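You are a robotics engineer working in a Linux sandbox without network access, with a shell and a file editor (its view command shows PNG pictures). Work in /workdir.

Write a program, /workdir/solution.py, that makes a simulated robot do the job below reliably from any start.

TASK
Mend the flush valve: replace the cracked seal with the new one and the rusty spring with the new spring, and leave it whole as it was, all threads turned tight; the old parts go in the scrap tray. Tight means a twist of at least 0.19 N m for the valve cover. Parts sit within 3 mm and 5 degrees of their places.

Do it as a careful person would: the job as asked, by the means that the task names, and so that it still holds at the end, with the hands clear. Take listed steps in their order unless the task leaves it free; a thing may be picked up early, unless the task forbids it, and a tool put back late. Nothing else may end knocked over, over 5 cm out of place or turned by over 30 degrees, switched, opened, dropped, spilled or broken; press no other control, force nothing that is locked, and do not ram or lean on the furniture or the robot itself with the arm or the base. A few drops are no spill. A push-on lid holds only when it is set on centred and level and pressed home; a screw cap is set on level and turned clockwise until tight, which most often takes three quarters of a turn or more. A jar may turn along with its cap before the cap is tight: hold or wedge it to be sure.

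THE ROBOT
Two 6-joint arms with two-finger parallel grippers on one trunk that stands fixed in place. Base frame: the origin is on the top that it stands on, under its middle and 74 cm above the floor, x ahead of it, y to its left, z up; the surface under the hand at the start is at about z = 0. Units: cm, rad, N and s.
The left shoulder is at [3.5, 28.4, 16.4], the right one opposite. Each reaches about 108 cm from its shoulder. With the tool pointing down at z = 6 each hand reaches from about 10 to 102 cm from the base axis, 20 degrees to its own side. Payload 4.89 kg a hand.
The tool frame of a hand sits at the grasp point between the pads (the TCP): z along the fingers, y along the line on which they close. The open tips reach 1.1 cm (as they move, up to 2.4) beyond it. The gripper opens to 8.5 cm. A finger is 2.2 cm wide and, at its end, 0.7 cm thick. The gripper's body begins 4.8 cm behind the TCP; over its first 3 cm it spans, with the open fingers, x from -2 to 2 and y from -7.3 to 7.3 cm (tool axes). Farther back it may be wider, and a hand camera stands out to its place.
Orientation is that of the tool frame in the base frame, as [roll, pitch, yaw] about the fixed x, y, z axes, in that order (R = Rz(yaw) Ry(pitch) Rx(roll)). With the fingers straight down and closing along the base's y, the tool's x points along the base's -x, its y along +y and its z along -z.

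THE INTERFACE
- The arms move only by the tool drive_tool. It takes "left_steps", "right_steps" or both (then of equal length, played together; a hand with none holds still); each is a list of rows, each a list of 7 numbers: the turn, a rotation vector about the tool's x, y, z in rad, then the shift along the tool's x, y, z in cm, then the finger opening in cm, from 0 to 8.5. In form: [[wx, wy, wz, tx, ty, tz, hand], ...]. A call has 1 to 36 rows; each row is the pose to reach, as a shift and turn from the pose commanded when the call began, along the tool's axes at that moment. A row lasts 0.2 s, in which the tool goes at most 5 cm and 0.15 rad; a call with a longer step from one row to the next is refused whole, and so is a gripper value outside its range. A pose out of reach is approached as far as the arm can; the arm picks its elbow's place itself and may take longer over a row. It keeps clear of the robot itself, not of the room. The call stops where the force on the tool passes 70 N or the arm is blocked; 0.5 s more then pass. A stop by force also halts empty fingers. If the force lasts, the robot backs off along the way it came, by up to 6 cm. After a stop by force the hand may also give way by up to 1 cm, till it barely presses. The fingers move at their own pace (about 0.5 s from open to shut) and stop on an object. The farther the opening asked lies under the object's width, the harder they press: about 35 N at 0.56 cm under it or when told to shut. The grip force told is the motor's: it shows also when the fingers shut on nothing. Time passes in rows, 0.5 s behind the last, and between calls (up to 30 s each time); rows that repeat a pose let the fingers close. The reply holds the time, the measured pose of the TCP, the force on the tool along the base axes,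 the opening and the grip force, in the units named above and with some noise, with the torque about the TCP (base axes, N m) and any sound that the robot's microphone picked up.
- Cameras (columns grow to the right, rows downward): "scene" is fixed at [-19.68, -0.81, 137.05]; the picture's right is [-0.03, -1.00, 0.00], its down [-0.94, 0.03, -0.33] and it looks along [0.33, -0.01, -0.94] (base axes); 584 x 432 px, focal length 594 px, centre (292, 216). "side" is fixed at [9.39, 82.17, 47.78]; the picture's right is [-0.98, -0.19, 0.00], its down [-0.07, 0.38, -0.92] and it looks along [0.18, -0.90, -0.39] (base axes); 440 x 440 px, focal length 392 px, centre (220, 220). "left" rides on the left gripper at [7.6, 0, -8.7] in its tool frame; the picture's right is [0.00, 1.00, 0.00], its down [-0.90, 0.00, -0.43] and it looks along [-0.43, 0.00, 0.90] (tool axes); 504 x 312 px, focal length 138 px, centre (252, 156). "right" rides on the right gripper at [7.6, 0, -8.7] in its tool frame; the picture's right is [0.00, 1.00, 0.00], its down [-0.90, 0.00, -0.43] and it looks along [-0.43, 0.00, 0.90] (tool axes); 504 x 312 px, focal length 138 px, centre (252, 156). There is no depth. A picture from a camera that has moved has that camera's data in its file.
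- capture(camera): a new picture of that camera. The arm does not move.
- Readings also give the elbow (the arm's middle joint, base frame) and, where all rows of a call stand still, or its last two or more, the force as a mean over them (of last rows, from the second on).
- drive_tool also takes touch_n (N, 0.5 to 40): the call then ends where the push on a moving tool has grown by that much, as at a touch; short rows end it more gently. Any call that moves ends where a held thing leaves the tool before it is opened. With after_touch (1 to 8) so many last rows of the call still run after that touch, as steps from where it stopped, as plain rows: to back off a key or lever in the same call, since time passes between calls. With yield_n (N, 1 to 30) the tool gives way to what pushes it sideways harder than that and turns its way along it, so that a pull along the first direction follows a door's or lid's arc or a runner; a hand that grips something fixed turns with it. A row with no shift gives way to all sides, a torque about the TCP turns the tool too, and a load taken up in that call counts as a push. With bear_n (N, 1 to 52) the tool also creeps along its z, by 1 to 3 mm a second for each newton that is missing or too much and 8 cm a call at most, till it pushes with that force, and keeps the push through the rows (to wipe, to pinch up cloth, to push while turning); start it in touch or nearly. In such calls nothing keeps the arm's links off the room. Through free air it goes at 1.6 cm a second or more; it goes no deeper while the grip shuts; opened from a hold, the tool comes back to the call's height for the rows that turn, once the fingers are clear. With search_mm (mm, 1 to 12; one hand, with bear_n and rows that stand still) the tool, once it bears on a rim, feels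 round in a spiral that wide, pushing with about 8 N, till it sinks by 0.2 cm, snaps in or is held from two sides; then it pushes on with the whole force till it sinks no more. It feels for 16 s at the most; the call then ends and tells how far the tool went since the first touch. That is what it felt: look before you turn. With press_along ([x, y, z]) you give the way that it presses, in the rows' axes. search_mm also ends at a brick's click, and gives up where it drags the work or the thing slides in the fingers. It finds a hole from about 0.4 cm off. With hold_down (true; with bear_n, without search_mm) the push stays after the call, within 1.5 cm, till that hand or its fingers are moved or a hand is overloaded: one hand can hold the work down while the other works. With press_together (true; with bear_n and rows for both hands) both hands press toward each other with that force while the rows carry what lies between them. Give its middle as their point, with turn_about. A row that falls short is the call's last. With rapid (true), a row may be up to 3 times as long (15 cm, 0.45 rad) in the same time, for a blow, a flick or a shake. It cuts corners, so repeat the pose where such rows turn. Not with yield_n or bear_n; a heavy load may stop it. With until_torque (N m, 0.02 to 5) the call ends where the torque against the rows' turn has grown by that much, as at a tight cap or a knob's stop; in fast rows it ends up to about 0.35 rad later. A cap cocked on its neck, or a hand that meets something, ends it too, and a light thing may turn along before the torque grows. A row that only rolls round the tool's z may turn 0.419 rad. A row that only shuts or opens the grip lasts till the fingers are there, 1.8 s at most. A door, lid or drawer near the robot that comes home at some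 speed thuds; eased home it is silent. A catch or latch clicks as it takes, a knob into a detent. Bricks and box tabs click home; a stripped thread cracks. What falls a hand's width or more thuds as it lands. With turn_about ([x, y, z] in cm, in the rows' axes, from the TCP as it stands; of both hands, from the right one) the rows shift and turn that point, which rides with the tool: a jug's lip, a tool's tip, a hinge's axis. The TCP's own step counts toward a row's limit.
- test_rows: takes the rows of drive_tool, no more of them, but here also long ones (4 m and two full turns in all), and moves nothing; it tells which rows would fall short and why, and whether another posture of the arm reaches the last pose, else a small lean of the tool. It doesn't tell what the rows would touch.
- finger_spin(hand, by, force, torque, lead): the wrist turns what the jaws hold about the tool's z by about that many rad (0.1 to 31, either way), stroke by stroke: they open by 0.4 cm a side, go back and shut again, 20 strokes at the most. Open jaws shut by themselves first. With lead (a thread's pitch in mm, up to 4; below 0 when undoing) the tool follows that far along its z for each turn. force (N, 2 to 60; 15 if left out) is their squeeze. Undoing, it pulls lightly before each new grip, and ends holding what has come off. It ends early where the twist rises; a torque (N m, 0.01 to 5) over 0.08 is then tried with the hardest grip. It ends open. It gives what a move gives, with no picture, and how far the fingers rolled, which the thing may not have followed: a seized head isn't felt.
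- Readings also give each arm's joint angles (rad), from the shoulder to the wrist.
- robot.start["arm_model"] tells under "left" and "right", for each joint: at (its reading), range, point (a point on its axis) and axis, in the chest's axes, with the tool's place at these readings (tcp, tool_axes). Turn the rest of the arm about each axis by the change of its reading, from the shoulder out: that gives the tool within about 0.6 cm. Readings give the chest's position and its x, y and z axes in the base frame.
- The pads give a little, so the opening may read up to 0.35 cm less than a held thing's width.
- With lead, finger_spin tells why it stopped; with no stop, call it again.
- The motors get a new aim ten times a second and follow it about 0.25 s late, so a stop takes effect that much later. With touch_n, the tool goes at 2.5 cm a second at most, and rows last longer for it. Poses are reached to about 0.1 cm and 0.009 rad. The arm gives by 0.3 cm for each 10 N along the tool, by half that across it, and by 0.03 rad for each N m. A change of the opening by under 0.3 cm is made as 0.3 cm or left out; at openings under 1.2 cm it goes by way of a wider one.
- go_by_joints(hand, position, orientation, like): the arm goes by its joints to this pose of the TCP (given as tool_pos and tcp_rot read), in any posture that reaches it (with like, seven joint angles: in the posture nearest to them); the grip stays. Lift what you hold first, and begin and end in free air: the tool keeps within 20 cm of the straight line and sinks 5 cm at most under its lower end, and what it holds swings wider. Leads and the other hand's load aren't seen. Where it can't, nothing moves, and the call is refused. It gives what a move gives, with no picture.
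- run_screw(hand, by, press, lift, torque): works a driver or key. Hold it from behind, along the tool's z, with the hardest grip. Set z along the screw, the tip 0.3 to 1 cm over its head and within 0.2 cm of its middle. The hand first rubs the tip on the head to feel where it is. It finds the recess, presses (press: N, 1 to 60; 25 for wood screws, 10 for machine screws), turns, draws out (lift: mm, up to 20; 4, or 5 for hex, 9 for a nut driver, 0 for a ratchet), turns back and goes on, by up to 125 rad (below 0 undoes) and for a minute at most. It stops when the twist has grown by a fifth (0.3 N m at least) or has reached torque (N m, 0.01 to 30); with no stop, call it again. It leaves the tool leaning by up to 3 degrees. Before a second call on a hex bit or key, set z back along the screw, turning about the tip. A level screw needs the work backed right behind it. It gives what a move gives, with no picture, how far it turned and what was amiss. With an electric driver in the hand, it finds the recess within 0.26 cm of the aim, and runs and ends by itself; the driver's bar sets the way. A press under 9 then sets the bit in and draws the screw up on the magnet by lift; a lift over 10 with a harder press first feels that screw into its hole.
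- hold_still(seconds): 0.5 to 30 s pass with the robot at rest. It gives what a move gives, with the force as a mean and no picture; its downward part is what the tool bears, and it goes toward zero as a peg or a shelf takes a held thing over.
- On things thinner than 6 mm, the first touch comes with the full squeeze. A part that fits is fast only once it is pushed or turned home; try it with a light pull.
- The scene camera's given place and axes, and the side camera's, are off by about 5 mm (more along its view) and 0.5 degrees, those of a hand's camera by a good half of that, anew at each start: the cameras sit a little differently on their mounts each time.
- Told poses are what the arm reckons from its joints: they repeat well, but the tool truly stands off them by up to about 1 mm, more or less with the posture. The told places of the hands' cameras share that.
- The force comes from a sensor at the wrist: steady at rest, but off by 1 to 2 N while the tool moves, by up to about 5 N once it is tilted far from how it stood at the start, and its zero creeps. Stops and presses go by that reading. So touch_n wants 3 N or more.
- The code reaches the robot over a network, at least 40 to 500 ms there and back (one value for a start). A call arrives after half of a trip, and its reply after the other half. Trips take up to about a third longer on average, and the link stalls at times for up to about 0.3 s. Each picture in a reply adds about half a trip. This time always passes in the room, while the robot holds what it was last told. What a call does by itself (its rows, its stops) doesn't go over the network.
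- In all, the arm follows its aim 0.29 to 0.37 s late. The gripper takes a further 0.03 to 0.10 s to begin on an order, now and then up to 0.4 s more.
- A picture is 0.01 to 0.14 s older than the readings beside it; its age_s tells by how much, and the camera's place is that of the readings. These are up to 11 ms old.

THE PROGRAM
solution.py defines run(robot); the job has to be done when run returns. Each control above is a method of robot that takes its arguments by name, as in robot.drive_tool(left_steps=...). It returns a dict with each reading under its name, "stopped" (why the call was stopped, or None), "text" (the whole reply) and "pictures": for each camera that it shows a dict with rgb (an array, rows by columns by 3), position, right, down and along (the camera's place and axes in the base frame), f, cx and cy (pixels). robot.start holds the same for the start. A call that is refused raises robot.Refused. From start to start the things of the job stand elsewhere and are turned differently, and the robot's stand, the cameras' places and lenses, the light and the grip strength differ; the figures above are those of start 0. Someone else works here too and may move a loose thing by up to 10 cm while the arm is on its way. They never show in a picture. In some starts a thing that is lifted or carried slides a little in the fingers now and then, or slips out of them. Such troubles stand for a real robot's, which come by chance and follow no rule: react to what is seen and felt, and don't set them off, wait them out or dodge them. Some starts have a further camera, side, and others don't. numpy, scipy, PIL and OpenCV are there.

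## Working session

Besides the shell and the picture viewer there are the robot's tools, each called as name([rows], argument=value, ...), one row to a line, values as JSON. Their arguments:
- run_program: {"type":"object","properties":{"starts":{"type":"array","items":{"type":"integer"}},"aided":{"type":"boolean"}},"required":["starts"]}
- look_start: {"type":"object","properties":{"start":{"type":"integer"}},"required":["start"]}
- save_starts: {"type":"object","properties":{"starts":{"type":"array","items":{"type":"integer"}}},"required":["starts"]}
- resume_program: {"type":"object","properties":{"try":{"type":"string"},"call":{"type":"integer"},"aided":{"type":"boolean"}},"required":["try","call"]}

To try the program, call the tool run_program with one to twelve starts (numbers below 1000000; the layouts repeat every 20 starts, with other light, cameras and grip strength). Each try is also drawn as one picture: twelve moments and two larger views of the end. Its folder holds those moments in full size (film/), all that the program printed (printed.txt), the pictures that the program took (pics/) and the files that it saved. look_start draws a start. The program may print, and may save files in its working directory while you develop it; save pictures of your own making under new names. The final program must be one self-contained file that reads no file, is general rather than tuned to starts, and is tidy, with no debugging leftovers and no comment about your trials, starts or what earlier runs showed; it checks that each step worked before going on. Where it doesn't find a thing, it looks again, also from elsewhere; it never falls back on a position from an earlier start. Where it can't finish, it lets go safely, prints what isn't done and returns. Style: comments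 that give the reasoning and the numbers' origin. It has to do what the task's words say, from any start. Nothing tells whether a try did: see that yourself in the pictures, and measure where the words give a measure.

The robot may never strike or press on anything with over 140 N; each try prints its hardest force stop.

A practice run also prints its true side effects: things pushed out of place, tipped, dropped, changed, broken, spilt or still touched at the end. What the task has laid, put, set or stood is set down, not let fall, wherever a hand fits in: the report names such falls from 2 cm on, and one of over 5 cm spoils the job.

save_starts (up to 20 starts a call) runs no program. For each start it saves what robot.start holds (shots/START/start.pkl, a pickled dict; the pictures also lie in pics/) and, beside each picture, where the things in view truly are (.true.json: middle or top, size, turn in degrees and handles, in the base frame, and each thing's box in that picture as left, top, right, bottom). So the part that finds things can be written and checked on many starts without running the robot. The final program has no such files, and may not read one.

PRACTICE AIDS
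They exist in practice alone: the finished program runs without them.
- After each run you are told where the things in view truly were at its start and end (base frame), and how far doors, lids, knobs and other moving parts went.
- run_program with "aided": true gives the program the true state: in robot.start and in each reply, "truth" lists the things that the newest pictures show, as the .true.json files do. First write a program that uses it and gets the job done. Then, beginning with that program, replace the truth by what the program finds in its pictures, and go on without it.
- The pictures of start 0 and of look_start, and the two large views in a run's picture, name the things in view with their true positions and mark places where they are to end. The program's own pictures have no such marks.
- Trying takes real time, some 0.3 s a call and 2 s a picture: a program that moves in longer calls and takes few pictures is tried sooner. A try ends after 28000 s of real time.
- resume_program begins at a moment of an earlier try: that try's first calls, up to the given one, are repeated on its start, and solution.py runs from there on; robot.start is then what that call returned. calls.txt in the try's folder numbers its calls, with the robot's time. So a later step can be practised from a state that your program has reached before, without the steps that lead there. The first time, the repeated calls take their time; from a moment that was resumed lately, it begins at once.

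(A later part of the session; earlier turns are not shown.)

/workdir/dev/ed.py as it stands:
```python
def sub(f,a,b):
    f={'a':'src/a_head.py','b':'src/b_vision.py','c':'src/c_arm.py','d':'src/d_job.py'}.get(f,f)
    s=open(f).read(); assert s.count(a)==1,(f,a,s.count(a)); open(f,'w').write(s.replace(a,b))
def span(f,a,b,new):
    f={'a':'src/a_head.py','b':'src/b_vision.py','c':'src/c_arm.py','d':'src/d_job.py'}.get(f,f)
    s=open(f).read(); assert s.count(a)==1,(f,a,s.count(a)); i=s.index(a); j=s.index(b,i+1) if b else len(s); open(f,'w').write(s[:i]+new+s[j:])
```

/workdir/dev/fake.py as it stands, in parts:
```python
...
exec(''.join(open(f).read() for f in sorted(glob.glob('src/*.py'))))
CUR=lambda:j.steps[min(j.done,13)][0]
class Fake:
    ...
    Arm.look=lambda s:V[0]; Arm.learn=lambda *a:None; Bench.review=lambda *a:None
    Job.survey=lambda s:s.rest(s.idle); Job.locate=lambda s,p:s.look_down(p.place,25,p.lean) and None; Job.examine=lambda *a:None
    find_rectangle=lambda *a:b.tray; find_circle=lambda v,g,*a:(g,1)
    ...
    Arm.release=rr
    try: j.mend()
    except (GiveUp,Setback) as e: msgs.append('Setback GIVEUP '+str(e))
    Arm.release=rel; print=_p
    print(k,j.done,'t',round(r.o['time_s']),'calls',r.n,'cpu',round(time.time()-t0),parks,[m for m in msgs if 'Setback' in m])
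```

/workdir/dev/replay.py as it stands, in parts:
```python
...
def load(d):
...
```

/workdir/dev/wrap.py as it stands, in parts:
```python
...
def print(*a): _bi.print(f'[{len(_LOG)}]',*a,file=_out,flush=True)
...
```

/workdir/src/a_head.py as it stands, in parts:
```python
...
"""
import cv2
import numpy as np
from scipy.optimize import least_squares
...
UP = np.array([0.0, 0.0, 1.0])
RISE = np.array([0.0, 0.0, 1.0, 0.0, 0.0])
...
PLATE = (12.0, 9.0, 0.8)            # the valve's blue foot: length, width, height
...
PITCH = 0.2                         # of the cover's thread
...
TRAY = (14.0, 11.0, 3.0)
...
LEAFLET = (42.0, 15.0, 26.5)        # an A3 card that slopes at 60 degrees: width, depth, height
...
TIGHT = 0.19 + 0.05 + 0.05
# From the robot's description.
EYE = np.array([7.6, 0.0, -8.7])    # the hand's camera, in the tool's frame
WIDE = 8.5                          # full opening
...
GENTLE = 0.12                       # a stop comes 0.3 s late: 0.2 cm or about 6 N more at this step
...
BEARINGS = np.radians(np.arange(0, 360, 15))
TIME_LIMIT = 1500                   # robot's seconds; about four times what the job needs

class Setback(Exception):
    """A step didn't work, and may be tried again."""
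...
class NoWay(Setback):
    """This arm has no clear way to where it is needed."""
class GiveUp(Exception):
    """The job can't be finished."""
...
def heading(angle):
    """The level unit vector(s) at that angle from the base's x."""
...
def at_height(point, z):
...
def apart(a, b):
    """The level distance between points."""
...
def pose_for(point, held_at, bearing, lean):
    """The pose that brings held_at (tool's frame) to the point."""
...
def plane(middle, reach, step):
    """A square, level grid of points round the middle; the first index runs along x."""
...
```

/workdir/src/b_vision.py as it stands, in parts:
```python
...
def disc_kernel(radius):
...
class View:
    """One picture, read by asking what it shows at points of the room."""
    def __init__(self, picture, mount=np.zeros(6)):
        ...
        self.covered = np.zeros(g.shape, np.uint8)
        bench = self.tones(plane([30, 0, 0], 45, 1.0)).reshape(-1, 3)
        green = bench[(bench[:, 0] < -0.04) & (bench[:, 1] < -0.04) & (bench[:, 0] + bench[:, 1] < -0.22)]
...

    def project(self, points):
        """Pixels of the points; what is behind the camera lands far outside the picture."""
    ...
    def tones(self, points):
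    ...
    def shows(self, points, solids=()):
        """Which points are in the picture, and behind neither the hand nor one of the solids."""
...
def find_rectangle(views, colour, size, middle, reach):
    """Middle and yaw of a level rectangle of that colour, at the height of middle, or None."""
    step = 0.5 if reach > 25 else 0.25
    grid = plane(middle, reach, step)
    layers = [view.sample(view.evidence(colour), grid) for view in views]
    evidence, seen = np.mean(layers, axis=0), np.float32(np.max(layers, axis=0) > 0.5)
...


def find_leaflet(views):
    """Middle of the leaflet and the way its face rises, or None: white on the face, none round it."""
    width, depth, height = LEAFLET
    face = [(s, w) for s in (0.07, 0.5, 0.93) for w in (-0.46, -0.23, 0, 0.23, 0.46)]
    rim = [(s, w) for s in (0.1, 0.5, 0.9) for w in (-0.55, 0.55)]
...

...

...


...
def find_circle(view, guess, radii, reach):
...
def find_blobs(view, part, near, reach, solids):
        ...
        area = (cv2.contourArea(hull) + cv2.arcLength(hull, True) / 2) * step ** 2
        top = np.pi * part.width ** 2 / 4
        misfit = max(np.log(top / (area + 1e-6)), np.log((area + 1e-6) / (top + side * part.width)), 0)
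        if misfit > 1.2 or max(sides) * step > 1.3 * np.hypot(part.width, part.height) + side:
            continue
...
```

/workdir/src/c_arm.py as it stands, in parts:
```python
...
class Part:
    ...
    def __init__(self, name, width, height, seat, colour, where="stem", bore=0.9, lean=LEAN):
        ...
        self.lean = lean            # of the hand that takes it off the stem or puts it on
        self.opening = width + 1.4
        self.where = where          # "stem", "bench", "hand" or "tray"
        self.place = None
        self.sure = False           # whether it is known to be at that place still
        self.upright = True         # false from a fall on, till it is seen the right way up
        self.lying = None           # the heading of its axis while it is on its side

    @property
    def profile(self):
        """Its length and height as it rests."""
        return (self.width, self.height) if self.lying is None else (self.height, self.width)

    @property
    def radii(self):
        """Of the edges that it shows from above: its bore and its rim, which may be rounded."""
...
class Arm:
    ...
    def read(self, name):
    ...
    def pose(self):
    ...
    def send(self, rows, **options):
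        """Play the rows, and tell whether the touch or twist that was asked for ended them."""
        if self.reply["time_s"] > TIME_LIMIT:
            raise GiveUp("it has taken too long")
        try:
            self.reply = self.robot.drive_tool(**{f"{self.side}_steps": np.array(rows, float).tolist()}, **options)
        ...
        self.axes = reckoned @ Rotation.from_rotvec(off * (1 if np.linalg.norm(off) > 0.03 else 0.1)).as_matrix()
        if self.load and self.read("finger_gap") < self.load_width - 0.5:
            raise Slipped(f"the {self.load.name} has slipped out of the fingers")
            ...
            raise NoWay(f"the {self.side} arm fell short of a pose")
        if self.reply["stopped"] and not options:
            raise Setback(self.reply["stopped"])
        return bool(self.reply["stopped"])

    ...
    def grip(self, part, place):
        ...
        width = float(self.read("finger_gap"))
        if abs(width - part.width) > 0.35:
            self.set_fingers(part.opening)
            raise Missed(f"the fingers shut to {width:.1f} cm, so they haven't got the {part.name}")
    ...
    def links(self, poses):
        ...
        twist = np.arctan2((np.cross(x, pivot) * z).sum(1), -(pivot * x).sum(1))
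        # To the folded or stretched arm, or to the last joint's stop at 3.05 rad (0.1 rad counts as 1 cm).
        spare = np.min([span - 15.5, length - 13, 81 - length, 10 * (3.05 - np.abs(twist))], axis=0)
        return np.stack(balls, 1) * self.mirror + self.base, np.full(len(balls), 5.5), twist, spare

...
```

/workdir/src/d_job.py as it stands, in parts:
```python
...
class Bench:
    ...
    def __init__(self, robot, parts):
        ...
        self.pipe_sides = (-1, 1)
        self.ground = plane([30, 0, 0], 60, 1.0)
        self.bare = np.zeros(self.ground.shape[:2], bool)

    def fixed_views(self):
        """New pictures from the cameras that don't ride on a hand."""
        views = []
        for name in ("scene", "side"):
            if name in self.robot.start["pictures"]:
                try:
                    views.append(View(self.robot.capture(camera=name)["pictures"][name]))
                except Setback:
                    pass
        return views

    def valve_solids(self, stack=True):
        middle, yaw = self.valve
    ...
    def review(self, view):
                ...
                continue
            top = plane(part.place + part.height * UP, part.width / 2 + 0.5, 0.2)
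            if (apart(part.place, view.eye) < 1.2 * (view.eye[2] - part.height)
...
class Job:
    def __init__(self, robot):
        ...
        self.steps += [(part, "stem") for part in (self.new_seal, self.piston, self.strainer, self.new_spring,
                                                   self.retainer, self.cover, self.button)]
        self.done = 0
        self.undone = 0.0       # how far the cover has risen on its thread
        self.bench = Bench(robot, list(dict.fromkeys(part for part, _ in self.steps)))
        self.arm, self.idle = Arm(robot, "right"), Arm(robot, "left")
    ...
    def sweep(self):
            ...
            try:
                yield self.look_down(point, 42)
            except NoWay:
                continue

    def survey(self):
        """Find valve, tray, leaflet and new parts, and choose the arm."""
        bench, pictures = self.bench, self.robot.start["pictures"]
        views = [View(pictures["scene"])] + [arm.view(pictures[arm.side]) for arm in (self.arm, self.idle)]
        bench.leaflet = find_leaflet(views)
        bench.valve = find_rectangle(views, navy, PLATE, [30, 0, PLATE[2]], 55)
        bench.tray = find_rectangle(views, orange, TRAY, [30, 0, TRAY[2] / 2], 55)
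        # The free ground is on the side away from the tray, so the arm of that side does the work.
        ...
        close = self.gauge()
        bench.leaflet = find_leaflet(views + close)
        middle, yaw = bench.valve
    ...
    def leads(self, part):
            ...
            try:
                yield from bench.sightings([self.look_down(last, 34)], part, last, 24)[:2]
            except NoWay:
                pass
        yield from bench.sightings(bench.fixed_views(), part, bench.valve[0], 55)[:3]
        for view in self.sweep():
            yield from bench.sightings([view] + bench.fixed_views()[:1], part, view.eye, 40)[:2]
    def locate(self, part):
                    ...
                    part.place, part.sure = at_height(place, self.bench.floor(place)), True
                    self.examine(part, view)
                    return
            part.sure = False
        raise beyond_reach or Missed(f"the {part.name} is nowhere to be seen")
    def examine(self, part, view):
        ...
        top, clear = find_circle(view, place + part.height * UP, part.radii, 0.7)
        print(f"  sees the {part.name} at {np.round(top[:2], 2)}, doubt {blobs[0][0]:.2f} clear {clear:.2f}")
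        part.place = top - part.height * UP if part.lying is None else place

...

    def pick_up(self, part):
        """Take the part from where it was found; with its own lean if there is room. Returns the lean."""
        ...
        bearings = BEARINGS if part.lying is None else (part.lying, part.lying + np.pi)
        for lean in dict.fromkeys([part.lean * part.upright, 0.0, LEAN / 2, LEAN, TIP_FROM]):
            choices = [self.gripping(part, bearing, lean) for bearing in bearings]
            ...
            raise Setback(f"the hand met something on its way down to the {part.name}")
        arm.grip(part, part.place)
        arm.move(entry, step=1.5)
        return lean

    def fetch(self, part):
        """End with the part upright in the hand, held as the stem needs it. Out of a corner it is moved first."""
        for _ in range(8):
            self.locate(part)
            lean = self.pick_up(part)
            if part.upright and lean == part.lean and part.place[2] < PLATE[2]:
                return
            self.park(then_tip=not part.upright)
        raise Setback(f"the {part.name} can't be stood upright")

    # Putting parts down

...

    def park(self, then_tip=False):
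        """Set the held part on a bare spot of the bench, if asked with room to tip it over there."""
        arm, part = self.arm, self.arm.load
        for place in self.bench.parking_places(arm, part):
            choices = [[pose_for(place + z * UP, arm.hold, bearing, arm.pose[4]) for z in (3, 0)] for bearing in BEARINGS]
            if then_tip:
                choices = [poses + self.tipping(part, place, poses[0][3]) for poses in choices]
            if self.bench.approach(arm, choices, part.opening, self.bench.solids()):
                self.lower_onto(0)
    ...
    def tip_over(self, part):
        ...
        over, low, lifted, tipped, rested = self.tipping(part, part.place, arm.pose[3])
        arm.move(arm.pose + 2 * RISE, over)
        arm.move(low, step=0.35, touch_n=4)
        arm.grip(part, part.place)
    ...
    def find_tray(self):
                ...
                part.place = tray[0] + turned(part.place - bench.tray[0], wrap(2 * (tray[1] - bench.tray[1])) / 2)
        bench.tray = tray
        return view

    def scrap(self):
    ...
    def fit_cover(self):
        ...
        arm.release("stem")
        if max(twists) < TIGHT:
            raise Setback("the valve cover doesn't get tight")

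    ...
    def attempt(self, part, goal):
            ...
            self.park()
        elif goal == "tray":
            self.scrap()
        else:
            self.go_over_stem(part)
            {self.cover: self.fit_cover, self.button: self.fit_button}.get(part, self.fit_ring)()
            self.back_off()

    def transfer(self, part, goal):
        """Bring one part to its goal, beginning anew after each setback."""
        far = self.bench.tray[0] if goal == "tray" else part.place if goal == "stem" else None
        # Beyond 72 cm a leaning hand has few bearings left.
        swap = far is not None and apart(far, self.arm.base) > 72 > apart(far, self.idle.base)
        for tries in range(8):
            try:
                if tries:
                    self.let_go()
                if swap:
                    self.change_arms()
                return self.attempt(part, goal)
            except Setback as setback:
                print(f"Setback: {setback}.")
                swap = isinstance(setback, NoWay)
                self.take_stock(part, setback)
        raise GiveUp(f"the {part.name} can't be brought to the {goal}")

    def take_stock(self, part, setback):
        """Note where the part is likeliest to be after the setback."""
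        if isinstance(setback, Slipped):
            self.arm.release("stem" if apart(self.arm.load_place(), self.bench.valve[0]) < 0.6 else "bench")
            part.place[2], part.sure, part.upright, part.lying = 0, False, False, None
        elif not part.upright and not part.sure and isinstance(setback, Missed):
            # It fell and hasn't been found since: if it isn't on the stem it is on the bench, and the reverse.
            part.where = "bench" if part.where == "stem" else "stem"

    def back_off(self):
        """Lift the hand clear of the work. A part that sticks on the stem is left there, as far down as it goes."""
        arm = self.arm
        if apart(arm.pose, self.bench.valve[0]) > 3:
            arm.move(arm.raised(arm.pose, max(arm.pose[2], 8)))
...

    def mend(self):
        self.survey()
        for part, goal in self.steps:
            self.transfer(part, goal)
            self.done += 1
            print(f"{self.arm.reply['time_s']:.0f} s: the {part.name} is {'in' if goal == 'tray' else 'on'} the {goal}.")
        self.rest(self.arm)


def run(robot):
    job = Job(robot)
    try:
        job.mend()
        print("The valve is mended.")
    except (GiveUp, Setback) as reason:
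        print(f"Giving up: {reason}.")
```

View /workdir/pics/m.png

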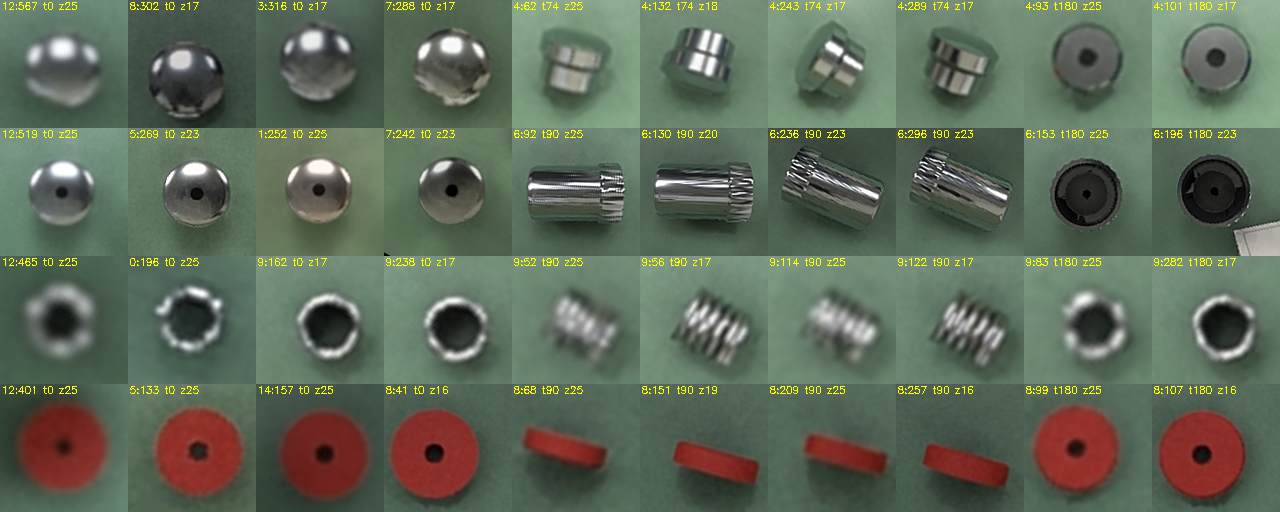

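```bash
cd /workdir && cat > /tmp/feat.py <<'E'
exec(open('dev/replay.py').read().split("if __name__")[0])
import collections
S=pickle.load(open('dev/samples.pkl','rb'))
class R: start=pickle.load(open('shots/0/start.pkl','rb'))
j=Job(R); P={p.name:p for p in j.bench.parts}; A={'right':j.arm,'left':j.idle}
res=collections.defaultdict(list)
for s in S:
    t=s['t']; p=P[t['name']]; a=A[s['side']]; a.reply=s['reply']; v=a.view(s['pic'])
    c=at_height(t['centre'],p.height)
    top,clear=find_circle(v,c,p.radii,0.9)
    step=0.05; Rr=np.hypot(p.width,p.height)/2 if t['tilt'] in range(10,170) else p.width/2
    g=plane(top,p.width/2+0.3,step); r=apart(g,top); T=v.tones(g); ok=v.shows(g)&(r<p.width/2+0.3)
    im=cv2.GaussianBlur(T*np.float32([2,2,1]),(0,0),1.2); gx,gy=np.gradient(im,step,axis=(0,1))
    z=((gx+1j*gy)**2).sum(-1); z=z/(np.abs(z)+1.0)*ok
    ray=(g[...,0]-top[0]+1j*(g[...,1]-top[1])); ray/=np.abs(ray)+1e-9
    radial=(z*np.conj(ray**2)).real.sum()/np.abs(z).sum()
    two=z.sum()/np.abs(z).sum(); four=(z**2).sum()/(np.abs(z)**2).sum()
    bore=T[...,2][r<0.25].mean()-T[...,2][(r>p.bore/2+0.1)&(r<p.bore/2+0.3)].mean()
    light=np.percentile(T[...,2][r<0.4*p.width],90)
    cls='up' if t['tilt']<10 else 'down' if t['tilt']>170 else 'ly'
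    res[t['name'],cls].append([clear,radial,abs(two),abs(four),bore,light])
    if cls=='ly' and len(sys.argv)>1: print(s['id'],t['name'],round(s['pic']['position'][2]),t['yaw']%180,round(np.degrees(np.angle(two))/2%180),round(np.degrees(np.angle(four))/4%90),np.round([abs(two),abs(four)],2))
print('clear radial two four bore light')
for k in sorted(res): x=np.array(res[k]); print(k,len(x),x.min(0),x.max(0))
E
python /tmp/feat.py 1 | awk 'NR%2==0 || /\(/ || /clear/'
```

```text
017_start14:204 piston 19 0.0 90 90 [0.31 0.51]
017_start14:248 piston 19 0.0 88 1 [0.23 0.55]
017_start14:292 piston 19 0.0 87 90 [0.18 0.59]
017_start14:336 piston 19 0.0 90 90 [0.3  0.51]
017_start14:381 piston 19 0.0 91 1 [0.19 0.59]
017_start14:425 piston 19 0.0 90 90 [0.28 0.49]
017_start14:469 piston 19 0.0 90 0 [0.29 0.52]
017_start14:513 piston 19 0.0 91 0 [0.29 0.53]
017_start14:558 piston 19 0.0 90 89 [0.28 0.53]
017_start14:602 piston 19 0.0 92 1 [0.21 0.61]
017_start14:672 piston 19 0.0 90 90 [0.18 0.59]
017_start14:716 piston 19 0.0 88 0 [0.24 0.56]
017_start14:734 piston 17 0.0 89 89 [0.27 0.53]
017_start4:66 push button 17 116.0 106 78 [0.01 0.45]
017_start4:124 push button 25 84.0 74 72 [0.24 0.37]
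017_start4:132 push button 18 84.0 75 72 [0.22 0.4 ]
017_start4:221 push button 17 150.0 35 10 [0.05 0.4 ]
017_start4:239 push button 25 109.0 149 57 [0.28 0.41]
017_start4:247 push button 18 109.0 148 58 [0.25 0.39]
017_start4:265 push button 17 68.0 82 18 [0.08 0.43]
017_start4:285 push button 25 27.0 131 68 [0.08 0.39]
017_start6:92 valve cover 25 0.0 178 89 [0.78 0.73]
017_start6:100 valve cover 20 0.0 179 89 [0.73 0.67]
017_start6:126 valve cover 23 179.0 178 88 [0.79 0.74]
017_start6:212 valve cover 25 157.0 157 67 [0.82 0.67]
017_start6:220 valve cover 20 157.0 158 68 [0.75 0.64]
017_start6:236 valve cover 23 157.0 157 68 [0.73 0.63]
017_start6:256 valve cover 23 157.0 156 67 [0.75 0.69]
017_start6:276 valve cover 23 157.0 155 66 [0.7  0.57]
017_start6:296 valve cover 23 157.0 155 66 [0.7  0.57]
017_start8:72 new seal 16 75.0 169 76 [0.52 0.72]
017_start8:130 new seal 25 75.0 164 74 [0.67 0.64]
017_start8:143 new seal 25 75.0 164 74 [0.67 0.65]
017_start8:151 new seal 19 75.0 160 73 [0.58 0.76]
017_start8:169 new seal 16 75.0 164 74 [0.67 0.83]
017_start8:187 new seal 25 75.0 164 75 [0.67 0.66]
017_start8:195 new seal 19 75.0 161 74 [0.56 0.76]
017_start8:213 new seal 16 75.0 163 73 [0.63 0.8 ]
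017_start8:231 new seal 25 75.0 164 75 [0.67 0.67]
017_start8:239 new seal 19 75.0 160 74 [0.57 0.75]
017_start8:257 new seal 16 75.0 164 73 [0.64 0.81]
017_start9:56 new spring 17 150.0 155 51 [0.14 0.08]
017_start9:114 new spring 25 150.0 152 62 [0.55 0.47]
017_start9:122 new spring 17 150.0 149 75 [0.13 0.07]
clear radial two four bore light
('new seal', 'down') 3 [ 0.81  0.91  0.01  0.02 -0.77 -0.61] [ 0.88  0.97  0.02  0.03 -0.71 -0.5 ]
('new seal', 'ly') 22 [ 0.07  0.02  0.49  0.64 -0.54 -0.22] [0.31 0.13 0.72 0.83 0.18 0.2 ]
('new seal', 'up') 23 [ 0.76  0.91  0.01  0.   -1.55 -1.02] [ 0.86  0.99  0.04  0.07 -0.26 -0.46]
('new spring', 'down') 8 [ 0.7   0.73  0.12  0.07 -1.59 -0.24] [ 0.85  0.86  0.21  0.27 -1.04  0.04]
('new spring', 'ly') 6 [0.34 0.21 0.13 0.07 0.2  0.27] [0.45 0.46 0.55 0.49 0.44 0.38]
('new spring', 'up') 30 [ 0.62  0.71  0.01  0.01 -1.45 -0.4 ] [ 0.84  0.91  0.22  0.23 -0.73  0.08]
('piston', 'down') 4 [ 0.78  0.93  0.01  0.01 -1.99 -0.44] [ 0.86  0.98  0.02  0.04 -1.5  -0.33]
('piston', 'ly') 26 [ 0.29  0.18  0.18  0.45 -0.41  0.04] [ 0.39  0.44  0.32  0.61 -0.19  0.52]
('piston', 'up') 34 [ 0.71  0.92  0.    0.   -2.08 -0.48] [ 0.86  0.99  0.05  0.06 -0.81  0.38]
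('push button', 'down') 3 [ 0.45  0.88  0.04  0.05 -0.87 -0.16] [ 0.49  0.9   0.08  0.16 -0.78 -0.09]
('push button', 'ly') 17 [ 0.18  0.23  0.01  0.32 -0.6  -0.01] [0.38 0.56 0.28 0.45 0.62 0.69]
('push button', 'up') 36 [ 0.4   0.38  0.08  0.02 -0.27  0.1 ] [ 0.57  0.53  0.29  0.14 -0.05  0.74]
('spring retainer', 'up') 15 [ 0.66  0.98  0.    0.01 -1.33 -0.51] [ 0.74  0.99  0.04  0.06 -0.45 -0.06]
('strainer', 'up') 16 [ 0.57  0.98  0.    0.01 -2.05  0.25] [ 0.74  0.99  0.04  0.07 -0.79  0.67]
('valve cover', 'down') 8 [ 0.56  0.79  0.02  0.02 -1.49 -0.83] [ 0.7   0.86  0.03  0.05 -1.15 -0.57]
('valve cover', 'ly') 17 [ 0.08 -0.16  0.7   0.56 -0.85  0.05] [0.2  0.06 0.82 0.74 0.62 0.37]
('valve cover', 'up') 34 [ 0.31  0.56  0.1   0.   -2.   -0.03] [ 0.49  0.71  0.18  0.15 -1.04  0.71]
```

```bash
cd /workdir && cat > /tmp/feat2.py <<'E'
exec(open('dev/replay.py').read().split("if __name__")[0])
S=pickle.load(open('dev/samples.pkl','rb'))
class R: start=pickle.load(open('shots/0/start.pkl','rb'))
j=Job(R); P={p.name:p for p in j.bench.parts}; A={'right':j.arm,'left':j.idle}
tiles=[]; n=0
for s in S:
    t=s['t']; p=P[t['name']]; n+=1
    if not 10<t['tilt']<170 or (p.name not in('push button','new spring') and n%9): continue
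    a=A[s['side']]; a.reply=s['reply']; v=a.view(s['pic']); top=np.array(t['centre'])
    step=0.05; R_=np.hypot(p.width,p.height)/2
    g=plane(top,R_+0.5,step); r=apart(g,top); T=v.tones(g); ok=cv2.erode(np.uint8(v.shows(g)),disc_kernel(6))*(r<R_+0.3)
    out=[]
    for sig in (0.1,0.2):
        gx,gy=np.gradient(cv2.GaussianBlur(np.exp(T[...,0]+T[...,2]),(0,0),sig/step),step); z=(gx+1j*gy)**2*ok; out.append(z.sum()/np.abs(z).sum())
    G=plane(top,R_*1.3,R_*1.3/64)[:128,:128]
    im=cv2.remap(s['pic']['rgb'],np.float32(v.project(G)),None,cv2.INTER_CUBIC)[...,::-1].copy()
    for z,col in zip(out,((0,0,255),(255,0,0))):
        an=np.angle(z)/2+np.pi/2; cv2.line(im,(64+int(40*np.sin(an)),64+int(40*np.cos(an))),(64+int(62*np.sin(an)),64+int(62*np.cos(an))),col,2)
    cv2.putText(im,f"{s['id'][9:]} {abs(out[0]):.2f} {abs(out[1]):.2f}",(1,9),0,0.33,(0,255,255)); tiles.append(im)
tiles+=[tiles[0]*0]*(-len(tiles)%10)
cv2.imwrite('pics/m.png',np.vstack([np.hstack(tiles[k:k+10]) for k in range(0,len(tiles),10)]))
E
python /tmp/feat2.py
```

```text
(no output)
```

View /workdir/pics/m.png

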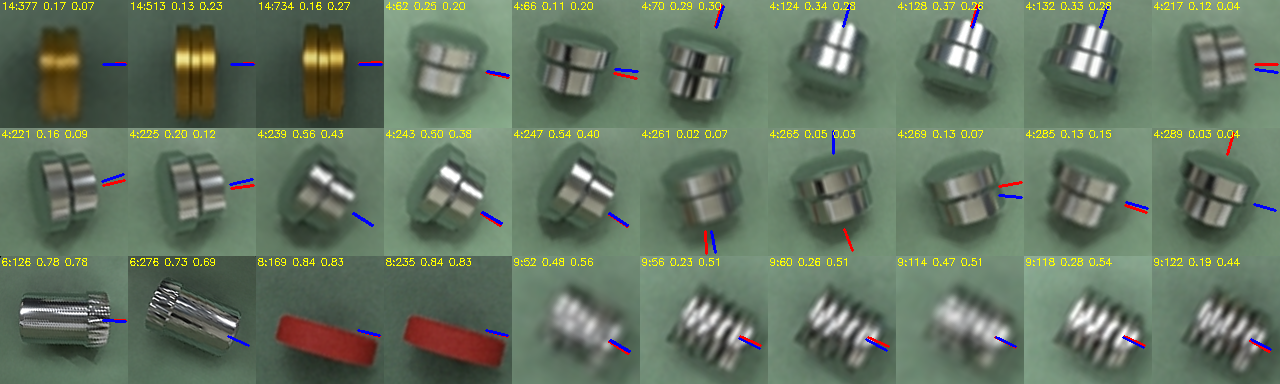

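```bash
cd /workdir && python - <<'E'
exec(open('dev/ed.py').read())
# ---- vision
sub('b','''        top = np.pi * part.width ** 2 / 4
        misfit = max(np.log(top / (area + 1e-6)), np.log((area + 1e-6) / (top + side * part.width)), 0)
''','''        faces = [np.pi * part.width ** 2 / 4] + [part.width * part.height] * part.upset
        misfit = max(np.log(min(faces) / (area + 1e-6)), np.log((area + 1e-6) / (max(faces) + side * part.width)), 0)
''')
open('src/b_vision.py','a').write('''def find_posture(view, part, middle, outline):
    """From plumb above: how many quarter turns the part is from upright, and its axis' heading if it lies.

    An edge is held as a complex number at twice its direction's angle, so that opposite ones add up.
    """
    step = 0.05
    grid = plane(middle, part.width / 2 + 0.3, step)
    ray = (grid - middle) @ [1, 1j, 0]
    radius, tones = np.abs(ray), view.tones(grid)
    light, shown = tones[..., 2], view.shows(grid) & (radius < part.width / 2 + 0.3)

    def edges_of(image, blur):
        along_x, along_y = np.gradient(cv2.GaussianBlur(image, (0, 0), blur / step), step, axis=(0, 1))
        return np.atleast_3d((along_x + 1j * along_y) ** 2).sum(-1) * shown

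    edges = edges_of(tones * np.float32([2, 2, 1]), 0.06)
    edges /= np.abs(edges) + 1
    circular = (edges * np.exp(-2j * np.angle(ray))).real.sum() / np.abs(edges).sum()
    square = (edges ** 2).sum() / (np.abs(edges) ** 2).sum()
    # Of a standing ring's edges over 0.7 are circular, of a lying one's under 0.5. Its two ends are alike.
    if part.lean and circular > 0.58:
        return 0, None
    # Reflections spoil that test on chrome; there under 0.16 are square when it stands, over 0.32 when it lies.
    if not part.lean and abs(square) < 0.24:
        # Upside down, the cover shows its dark inside, and the button the dark hole that takes the stem.
        if part.height > part.width:
            return 2 * int(np.percentile(light[radius < 0.4 * part.width], 90) < -0.3), None
        return 2 * int(light[radius < 0.25].mean() < light[np.abs(radius - 0.65) < 0.1].mean() - 0.5), None
    if abs(part.width - part.height) < 0.5:
        # A spring's outline is square, but the gleam on it runs along its axis.
        return 1, np.angle(edges_of(np.exp(light), 0.2).sum()) / 2 + np.pi / 2
    sides = np.angle(square) / 4 + np.array([0, np.pi / 2])
    return 1, sides[np.argmax((part.height - part.width) * np.ptp(outline @ heading(sides).T, axis=0))]


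''')
# ---- parts / arm
sub('c','''        self.upright = True         # false from a fall on, till it is seen the right way up
''','''        self.upset = False          # whether it has had a mishap, so that it may be any way up
        self.turns = 0              # quarter turns from upright
''')
sub('c','''        self.opening = width + 1.4
''','')
sub('c','''    @property
    def profile(self):''','''    @property
    def opening(self):
        """Of the fingers that go round it: more for a part on its side, whose place is less exact."""
        return self.width + (1.4 if self.lying is None else 2.4)

    @property
    def profile(self):''')
sub('c','''        if abs(width - part.width) > 0.35:
''','''        # A lying spring may be caught across its corners.
        if not -0.5 < width - part.width < (0.35 if part.lying is None else 1.0):
''')
sub('c','''        if self.reply["time_s"] > TIME_LIMIT:
            raise GiveUp("it has taken too long")
''','')
sub('c','''        if self.load and self.read("finger_gap") < self.load_width - 0.5:''','''        if self.load and self.read("finger_gap") < self.load.width - 0.8:''')
sub('c','''        if self.reply["stopped"] and not options:
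            raise Setback(self.reply["stopped"])
''','''        if "blocked" in (self.reply["stopped"] or ""):
            raise NoWay(self.reply["stopped"])
        if self.reply["stopped"] and not options:
            raise Setback(self.reply["stopped"])
''')
sub('c','''        # To the folded or stretched arm, or to the last joint's stop at 3.05 rad (0.1 rad counts as 1 cm).
        spare = np.min([span - 15.5, length - 13, 81 - length, 10 * (3.05 - np.abs(twist))], axis=0)
''','''        # To the folded or stretched arm, to the last joint's stop at 3.05 rad (0.1 rad counts as 1 cm), and
        # to where the elbow would stand out behind the robot's head: no camera shows a wall there.
        spare = np.min([span - 15.5, length - 13, 81 - length, 10 * (3.05 - np.abs(twist)),
                        20.5 + (elbow * ahead).sum(1)], axis=0)
''')
sub('a','''TIME_LIMIT = 1500                   # robot's seconds; about four times what the job needs''','''TIME_LIMIT = 2400                   # robot's seconds; about four times what the job needs''')
# ---- job
sub('d','''            top = plane(part.place + part.height * UP, part.width / 2 + 0.5, 0.2)''','''            top = plane(part.place + part.profile[1] * UP, part.width / 2 + 0.5, 0.2)''')
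sub('d','''        print(f"  sees the {part.name} at {np.round(top[:2], 2)}, doubt {blobs[0][0]:.2f} clear {clear:.2f}")
''','''        if part.upset:
            part.turns, part.lying = find_posture(view, part, top, blobs[0][2])
        print(f"  sees the {part.name} at {np.round(top[:2], 2)}, doubt {blobs[0][0]:.2f} clear {clear:.2f}", part.turns, part.lying)
''')
sub('d','''[part.lean * part.upright, 0.0,''','''[0.0 if part.turns else part.lean, 0.0,''')
span('d','    def fetch(self, part):','    # Putting parts down','''    def fetch(self, part):
        """End with the part upright in the hand, held as the stem needs it. Out of a corner it is moved first."""
        for _ in range(5):
            self.locate(part)
            lean = self.pick_up(part)
            if not part.turns and lean == part.lean and part.place[2] < PLATE[2]:
                return
            self.park(part.turns)
        raise Setback(f"the {part.name} can't be stood upright")

''')
sub('d','''    def park(self, then_tip=False):
        """Set the held part on a bare spot of the bench, if asked with room to tip it over there."""''','''    def park(self, turns=0):
        """Set the held part on a bare spot of the bench, and give it that many quarter turns there."""''')
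sub('d','''            choices = [[pose_for(place + z * UP, arm.hold, bearing, arm.pose[4]) for z in (3, 0)] for bearing in BEARINGS]
            if then_tip:
''','''            choices = [[pose_for(place + z * UP, arm.hold, bearing, arm.pose[4]) for z in (4, 0)] for bearing in BEARINGS]
            if turns:
''')
sub('d','''                if then_tip:
                    self.tip_over(part)
''','''                for _ in range(turns):
                    self.tip_over(part)
''')
sub('d','''        arm.move(arm.pose + 2 * RISE, over)
''','''        arm.move(arm.pose + 2 * RISE, over, opening=part.opening)
''')
sub('d','''        if max(twists) < TIGHT:
''','''        # Cocked on its thread it would also be stiff, but a turn or more too soon.
        if max(twists) < TIGHT or self.undone > PITCH:
''')
span('d','    def transfer(self, part, goal):','    def back_off','''    def transfer(self, part, goal):
        """Bring one part to its goal, beginning anew after each setback."""
        far = self.bench.tray[0] if goal == "tray" else part.place if goal == "stem" else None
        # Beyond 72 cm a leaning hand has few bearings left.
        swap = far is not None and apart(far, self.arm.base) > 72 > apart(far, self.idle.base)
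        for tries in range(10):
            if self.arm.reply["time_s"] > TIME_LIMIT:
                break
            try:
                if tries:
                    self.let_go()
                if swap:
                    self.change_arms()
                return self.attempt(part, goal)
            except Setback as setback:
                print(f"Setback: {setback}.")
                swap = isinstance(setback, NoWay)
                self.take_stock(part, setback)
        raise GiveUp(f"the {part.name} can't be brought to the {goal}")

    def take_stock(self, part, setback):
        """Note where the part is likeliest to be after the setback."""
        if isinstance(setback, Slipped):
            self.arm.release("stem" if apart(self.arm.load_place(), self.bench.valve[0]) < 0.6 else "bench")
            part.place[2], part.sure, part.lying = 0, False, None
        elif isinstance(setback, Missed) and part.upset and not part.sure:
            # It fell and hasn't been found since: if it isn't on the stem it is on the bench, and the reverse.
            part.where = "bench" if part.where == "stem" else "stem"
        part.upset = True

''')
span('d','    def mend(self):',None,'''    def mend(self):
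        try:
            self.survey()
        except Setback as setback:
            print(f"Setback: {setback}.")
            self.change_arms()
            self.bench.valve = None
            self.look_round(self.bench.fixed_views())
        while self.steps:
            part, goal = self.steps[0]
            self.transfer(part, goal)
            self.steps.pop(0)
            print(f"{self.arm.reply['time_s']:.0f} s: the {part.name} is {'in' if goal == 'tray' else 'on'} the {goal}.")

    def set_down(self):
        """With no way to a better place, put what is held on whatever is under it."""
        if self.arm.load:
            self.arm.plumb((-0.5 - self.arm.load_place()[2], 2 * GENTLE), touch_n=4)
            self.arm.release("bench")
            self.back_off()

    def stand_down(self):
        """End with the hands empty and clear, however the job went."""
        for step in (self.let_go, self.set_down, lambda: self.rest(self.arm)):
            try:
                step()
            except Setback as setback:
                print(f"Setback: {setback}.")
                if isinstance(setback, Slipped):
                    self.arm.load = None


def run(robot):
    job = Job(robot)
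    try:
        job.mend()
        print("The valve is mended.")
    except (GiveUp, Setback) as reason:
        print(f"Giving up: {reason}.")
        print("Not done:", ", ".join(f"the {part.name} to the {goal}" for part, goal in job.steps))
    job.stand_down()
''')
sub('d','''        self.done = 0
''','')
sub('d','''        """Find valve, tray, leaflet and new parts, and choose the arm."""
        bench, pictures = self.bench, self.robot.start["pictures"]
        views = [View(pictures["scene"])] + [arm.view(pictures[arm.side]) for arm in (self.arm, self.idle)]
''','''        """Find leaflet, valve and tray in the first pictures, and choose the arm."""
        bench, pictures = self.bench, self.robot.start["pictures"]
        views = [View(pictures["scene"])] + [arm.view(pictures[arm.side]) for arm in (self.arm, self.idle)]
''')
E
grep -n "def survey" -A34 src/d_job.py | head -5; grep -n "load_width\|upright" src/*.py
```

```text
221:    def survey(self):
222-        """Find leaflet, valve and tray in the first pictures, and choose the arm."""
223-        bench, pictures = self.bench, self.robot.start["pictures"]
224-        views = [View(pictures["scene"])] + [arm.view(pictures[arm.side]) for arm in (self.arm, self.idle)]
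225-        bench.leaflet = find_leaflet(views)
src/a_head.py:3:The valve is a stack on one upright stem. From below, as its leaflet draws it: seal, piston,
src/a_head.py:128:    """An upright box with rounded corners; with no length and width it is a cylinder."""
src/b_vision.py:220:    """From plumb above: how many quarter turns the part is from upright, and its axis' heading if it lies.
src/c_arm.py:15:        self.turns = 0              # quarter turns from upright
src/c_arm.py:60:        self.load, self.hold, self.load_width = None, None, 0.0
src/c_arm.py:137:        """Turn the upright hand about its axis, anticlockwise from above for angles over 0."""
src/c_arm.py:159:        self.load, self.hold, self.load_width = part, hold, width
src/c_arm.py:262:        The axis is fitted once for the upright hand and once for the leaning one, because the arm
src/d_job.py:252:        """How far the upright hand can roll from here, clockwise (below 0) and anticlockwise."""
src/d_job.py:330:        """Measure the part in a picture from plumb above, where an upright one shows true circles."""
src/d_job.py:437:        """End with the part upright in the hand, held as the stem needs it. Out of a corner it is moved first."""
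src/d_job.py:444:        raise Setback(f"the {part.name} can't be stood upright")
src/d_job.py:527:        opening = arm.load_width + 1.0
```

```bash
cd /workdir && python - <<'E'
exec(open('dev/ed.py').read())
sub('a','import cv2\n','from contextlib import suppress\n\nimport cv2\n')
span('d','    def fixed_views(self):','    def valve_solids','''    def fixed_views(self):
        """New pictures from the cameras that don't ride on a hand."""
        views = []
        for name in ("scene", "side"):
            if name in self.robot.start["pictures"]:
                with suppress(Setback):
                    views.append(View(self.robot.capture(camera=name)["pictures"][name]))
        return views

''')
span('d','    def survey(self):','        bench.leaflet = find_leaflet(views + close)','''    def find_fixtures(self, views):
        """Look for valve and tray as far as they aren't known, and tell whether both are now."""
        bench = self.bench
        bench.valve = bench.valve or find_rectangle(views, navy, PLATE, at_height(BENCH, PLATE[2]), 55)
        bench.tray = bench.tray or find_rectangle(views, orange, TRAY, at_height(BENCH, TRAY[2] / 2), 55)
        return bench.valve and bench.tray

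    def find_valve(self):
        """Close pictures of the valve. Where one arm doesn't get them, the other searches anew."""
        for _ in range(3):
            try:
                if self.find_fixtures([]) or any(self.find_fixtures([view]) for view in self.sweep()):
                    return self.gauge()
            except Setback as setback:
                print(f"Setback: {setback}.")
            self.change_arms()
            self.bench.valve = None
        raise GiveUp("the valve or the scrap tray is nowhere to be seen")

    def survey(self):
        """Find valve, tray, leaflet and new parts, and choose the arm."""
        bench, views = self.bench, []
        for name, read in (("scene", View), (self.arm.side, self.arm.view), (self.idle.side, self.idle.view)):
            with suppress(Setback):
                views.append(read(self.robot.start["pictures"][name]))
        bench.leaflet = find_leaflet(views)
        # The free ground is on the side away from the tray, so the arm of that side does the work.
        if self.find_fixtures(views) and bench.tray[0][1] < bench.valve[0][1]:
            self.arm, self.idle = self.idle, self.arm
        self.rest(self.idle)
        close = self.find_valve()
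''')
sub('b','''    step = 0.5 if reach > 25 else 0.25
    grid = plane(middle, reach, step)
    layers''','''    if not views:
        return None
    step = 0.5 if reach > 25 else 0.25
    grid = plane(middle, reach, step)
    layers''')
sub('b','''    width, depth, height = LEAFLET
''','''    if not views:
        return None
    width, depth, height = LEAFLET
''')
sub('b','plane([30, 0, 0], 45, 1.0)','plane(BENCH, 45, 1.0)')
sub('d','plane([30, 0, 0], 60, 1.0)','plane(BENCH, 60, 1.0)')
sub('d','orange, TRAY, [30, 0, TRAY[2] / 2], 55)','orange, TRAY, at_height(BENCH, TRAY[2] / 2), 55)')
sub('a','''EYE = np.array''','''BENCH = np.array([30.0, 0.0, 0.0])  # the middle of what both arms reach: searches spread from here
EYE = np.array''')
sub('d','''            try:
                yield self.look_down(point, 42)
            except NoWay:
                continue
''','''            with suppress(NoWay):
                yield self.look_down(point, 42)
''')
sub('d','''            try:
                yield from bench.sightings([self.look_down(last, 34)], part, last, 24)[:2]
            except NoWay:
                pass
''','''            with suppress(NoWay):
                yield from bench.sightings([self.look_down(last, 34)], part, last, 24)[:2]
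''')
sub('d','''                                                   self.retainer, self.cover, self.button)]
''','''                                                   self.retainer, self.cover, self.button)]
        # Once more at the end: no more than a look, unless they or the tray have been moved.
        self.steps += [(self.old_spring, "tray"), (self.old_seal, "tray")]
''')
sub('d','''        else:
            self.locate(part)
            if (part''','''        else:
            if goal == "tray":
                self.find_tray()
            self.locate(part)
            if (part''')
sub('d','''        elif isinstance(setback, Missed) and part.upset and not part.sure:
            # It fell and hasn't been found since: if it isn't on the stem it is on the bench, and the reverse.
''','''        elif isinstance(setback, Missed) and part.place is not None and not part.sure and apart(part.place, valve) < 3:
            # It fell over the stem and hasn't been found since: if not on the stem it is on the bench, and the reverse.
''')
sub('d','''        if isinstance(setback, Slipped):
            self.arm.release("stem" if apart(self.arm.load_place(), self.bench.valve[0]) < 0.6 else "bench")''','''        valve = self.bench.valve[0]
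        if isinstance(setback, Slipped):
            self.arm.release("stem" if apart(self.arm.load_place(), valve) < 0.6 else "bench")''')
sub('d','''        bench.tray = tray
        return view
''','''        bench.tray = tray
''')
sub('d','''        opening = arm.load_width + 1.0''','''        opening = arm.read("finger_gap") + 1.0''')
sub('c','''        self.load, self.hold, self.load_width = None, None, 0.0
''','''        self.load = self.hold = None        # the part in the fingers, and its place in the tool's frame
''')
sub('c','''        self.load, self.hold, self.load_width = part, hold, width
''','''        self.load, self.hold = part, hold
''')
sub('dev/fake.py','j.steps[min(j.done,13)][0]','j.steps[0][0]')
sub('dev/fake.py','print(k,j.done,','print(k,len(j.steps),')
sub('dev/fake.py',"s.look_down(p.place,25,p.lean) and None","s.look_down(p.place,25,p.lean) and p.place.__setitem__(2,b.floor(p.place))")
sub('dev/fake.py',"    try: j.mend()","    Job.fit_cover=lambda s:s.arm.release('stem')\n    try: j.mend(); j.stand_down()")
E
timeout 900 python dev/fake.py $(seq 0 19) | cut -c1-250
cat > /tmp/feat3.py <<'E'
exec(open('dev/replay.py').read().split("if __name__")[0])
import collections
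S=pickle.load(open('dev/samples.pkl','rb'))
class R: start=pickle.load(open('shots/0/start.pkl','rb'))
j=Job(R); P={p.name:p for p in j.bench.parts}; A={'right':j.arm,'left':j.idle}
tiles=[]; n=0; C=collections.Counter()
for s in S:
    t=s['t']; p=P[t['name']]; n+=1; p.upset=True
    a=A[s['side']]; a.reply=s['reply']; v=a.view(s['pic'])
    B=[b for b in find_blobs(v,p,t['centre'],8,[]) if apart(b[1],t['centre'])<1.5]
    want=0 if t['tilt']<10 else 1 if t['tilt']<170 else 2*(not p.lean)
    if not B: print('no blob',s['id'],p.name,want); continue
    top,clear=find_circle(v,at_height(B[0][1],p.height),p.radii,0.7)
    turns,h=find_posture(v,p,top,B[0][2]); C[p.name,want,turns]+=1
    if turns==want and (turns!=1 or (p.name not in('push button','new spring') and n%9)): continue
    R_=np.hypot(p.width,p.height)/2; G=plane(at_height(B[0][1],t['centre'][2]),R_*1.3,R_*1.3/64)[:128,:128]
    im=cv2.remap(s['pic']['rgb'],np.float32(v.project(G)),None,cv2.INTER_CUBIC)[...,::-1].copy()
    if h is not None: cv2.line(im,(64,64),(64+int(62*np.sin(h)),64+int(62*np.cos(h))),(0,0,255),1)
    cv2.putText(im,f"{s['id'][9:]} {want}{turns} {B[0][0]:.2f}",(1,9),0,0.33,(0,255,255)); tiles.append(im)
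print(C); tiles+=[tiles[0]*0]*(-len(tiles)%10)
cv2.imwrite('pics/m.png',np.vstack([np.hstack(tiles[k:k+10]) for k in range(0,len(tiles),10)]))
E
python /tmp/feat3.py
```

```text
0 0 t 414 calls 171 cpu 2 [[19, -14], [40, 22], [28, 12], [16, 13], [26, -12]] []
1 0 t 412 calls 168 cpu 2 [[17, 8], [33, -27], [22, -18], [34, 7], [39, -15]] []
2 0 t 461 calls 189 cpu 3 [[18, -2], [45, 15], [33, -3], [26, -2], [12, -21], [39, -34]] ['Setback: the right arm finds no clear way.', 'Setback: the right arm finds no clear way.']
3 0 t 455 calls 171 cpu 3 [[27, 2], [40, -45], [18, 3], [31, -21], [31, -35]] []
4 0 t 416 calls 168 cpu 2 [[29, 12], [37, -17], [16, -13], [16, 13], [35, -3]] []
5 0 t 411 calls 168 cpu 2 [[19, -14], [34, -12], [28, 12], [36, 7], [25, -22]] []
6 0 t 412 calls 168 cpu 2 [[29, 7], [34, -26], [16, 8], [34, -13], [33, -3]] []
7 0 t 423 calls 168 cpu 2 [[18, 3], [40, 0], [27, 3], [34, -22], [37, -32]] []
8 0 t 412 calls 168 cpu 2 [[29, 12], [35, -15], [16, 13], [37, 6], [38, 15]] []
9 0 t 430 calls 178 cpu 3 [[18, -2], [45, 20], [33, -3], [39, -7], [12, -21]] ['Setback: the right arm finds no clear way.']
10 0 t 418 calls 168 cpu 2 [[30, -19], [38, -30], [20, 8], [34, 7], [39, -15]] []
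11 0 t 412 calls 168 cpu 2 [[17, 8], [41, -23], [33, 7], [16, -16], [40, 11]] []
12 0 t 447 calls 178 cpu 2 [[24, -9], [32, -20], [20, 18], [29, 18], [16, -8]] ["Setback: the left arm can't look where it should."]
13 0 t 432 calls 168 cpu 3 [[29, -22], [37, -40], [28, 2], [19, 3], [33, -6]] []
14 0 t 418 calls 171 cpu 2 [[29, -7], [33, -20], [28, 17], [19, 18], [35, 14]] []
15 0 t 425 calls 171 cpu 2 [[24, 17], [30, -18], [16, 18], [16, -14], [29, -4]] []
16 0 t 430 calls 177 cpu 2 [[39, 2], [41, 16], [30, -8], [17, -7], [17, 17], [21, -8]] []
17 0 t 425 calls 171 cpu 2 [[17, 13], [32, -21], [33, 12], [26, 13], [41, 20]] []
18 0 t 470 calls 189 cpu 3 [[18, -2], [45, 13], [33, -3], [16, -26], [40, 0], [45, 13]] ['Setback: the right arm finds no clear way.', 'Setback: the right arm finds no clear way.']
19 0 t 460 calls 190 cpu 3 [[29, -3], [40, 6], [20, -2], [36, -9], [33, -18], [40, 6]] ['Setback: the right arm finds no clear way.', "Setback: the left arm can't look where it should.", 'Setback: the right arm finds no clear way.']
no blob 017_start6:179 valve cover 2
no blob 017_start6:196 valve cover 2
Counter({('piston', 0, 0): 38, ('new spring', 0, 0): 38, ('push button', 0, 0): 36, ('valve cover', 0, 0): 34, ('new seal', 0, 0): 26, ('piston', 1, 1): 26, ('new seal', 1, 1): 22, ('push button', 1, 1): 17, ('valve cover', 1, 1): 17, ('strainer', 0, 0): 16, ('spring retainer', 0, 0): 15, ('valve cover', 2, 2): 6, ('new spring', 1, 1): 6, ('push button', 2, 2): 3})
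```

View /workdir/pics/m.png

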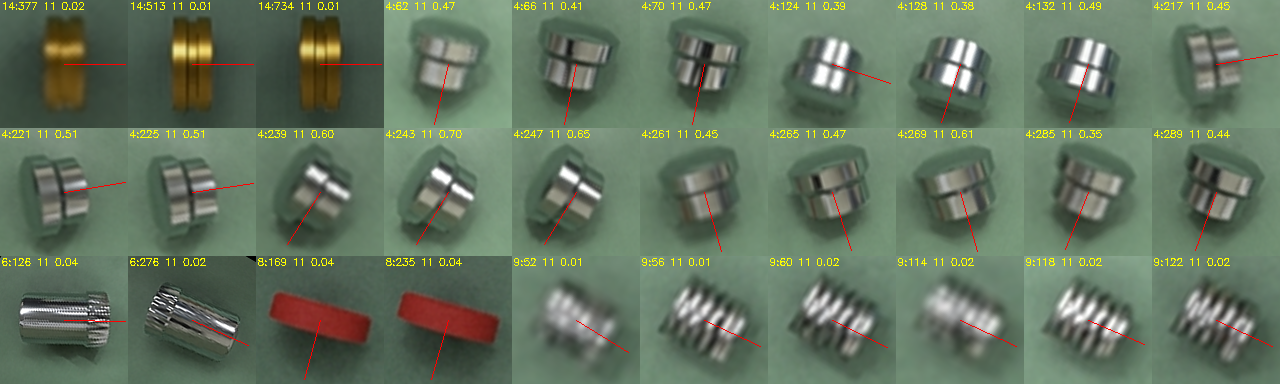

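```bash
cd /workdir && python - <<'E'
exec(open('dev/ed.py').read())
sub('c','''        spare = np.min([span - 15.5, length - 13, 81 - length, 10 * (3.05 - np.abs(twist)),
                        20.5 + (elbow * ahead).sum(1)], axis=0)
''','''        spare = np.min([span - 15.5, length - 13, 81 - length, 10 * (3.05 - np.abs(twist)),
                        3 * (24 + elbow[:, 0]), 3 * (26.3 + (elbow + 13.8 * aside)[:, 0])], axis=0)
''')
sub('d','''                    self.examine(part, view)
                    return
''','''                    if part.upset:
                        top, _ = find_circle(view, part.place + part.height * UP, part.radii, 0.7)
                        part.turns, part.lying = find_posture(view, part, top, blobs[0][2])
                    return self.examine(part, view)
''')
sub('d','''        if part.upset:
            part.turns, part.lying = find_posture(view, part, top, blobs[0][2])
        print''','''        print''')
sub('d','''    def pick_up(self, part):''','''    def pick_up(self, part, first_guess=True):''')
sub('d','''        arm.grip(part, part.place)
        arm.move(entry, step=1.5)
''','''        try:
            arm.grip(part, part.place)
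        except Missed:
            if part.lying is None or not first_guess:
                raise
            # A lying part may have been caught by its ends: its outline doesn't always tell them from its sides.
            arm.move(entry, step=1.5)
            part.lying += np.pi / 2
            return self.pick_up(part, False)
        arm.move(entry, step=1.5)
''')
E
timeout 900 python dev/fake.py 2 3 9 13 16 18 19 | cut -c1-250; python - <<'E'
import pickle,numpy as np,cv2
ims=[]
for k in range(20):
    s=pickle.load(open(f'shots/{k}/start.pkl','rb')); im=cv2.resize(s['pictures']['scene']['rgb'][...,::-1],(256,190),interpolation=cv2.INTER_AREA); cv2.putText(im,f"{k} {np.round(s['pictures']['scene']['position']).astype(int)}",(2,12),0,0.45,(0,255,255)); ims.append(im)
cv2.imwrite('pics/m.png',np.vstack([np.hstack(ims[k:k+5]) for k in range(0,20,5)]))
E
```

```text
2 0 t 442 calls 171 cpu 2 [[18, -2], [36, -41], [33, -3], [26, -29], [39, -18]] []
3 0 t 453 calls 171 cpu 2 [[27, 2], [34, -43], [18, 3], [31, -21], [16, -25]] []
9 0 t 416 calls 168 cpu 2 [[18, -2], [38, -39], [33, -3], [38, -26], [39, -7]] []
13 0 t 431 calls 168 cpu 2 [[29, -22], [37, -40], [28, 2], [19, 3], [33, -6]] []
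16 0 t 438 calls 177 cpu 2 [[39, 2], [41, 16], [30, -8], [17, -7], [17, 17], [21, -8]] []
18 0 t 433 calls 169 cpu 2 [[18, -2], [37, -53], [31, -28], [34, -3], [41, 6]] []
19 0 t 465 calls 190 cpu 3 [[29, -3], [40, 6], [20, -2], [36, -9], [33, -18], [40, 6]] ['Setback: the right arm finds no clear way.', "Setback: the left arm can't look where it should.", 'Setback: the right arm finds no clear way.']
```

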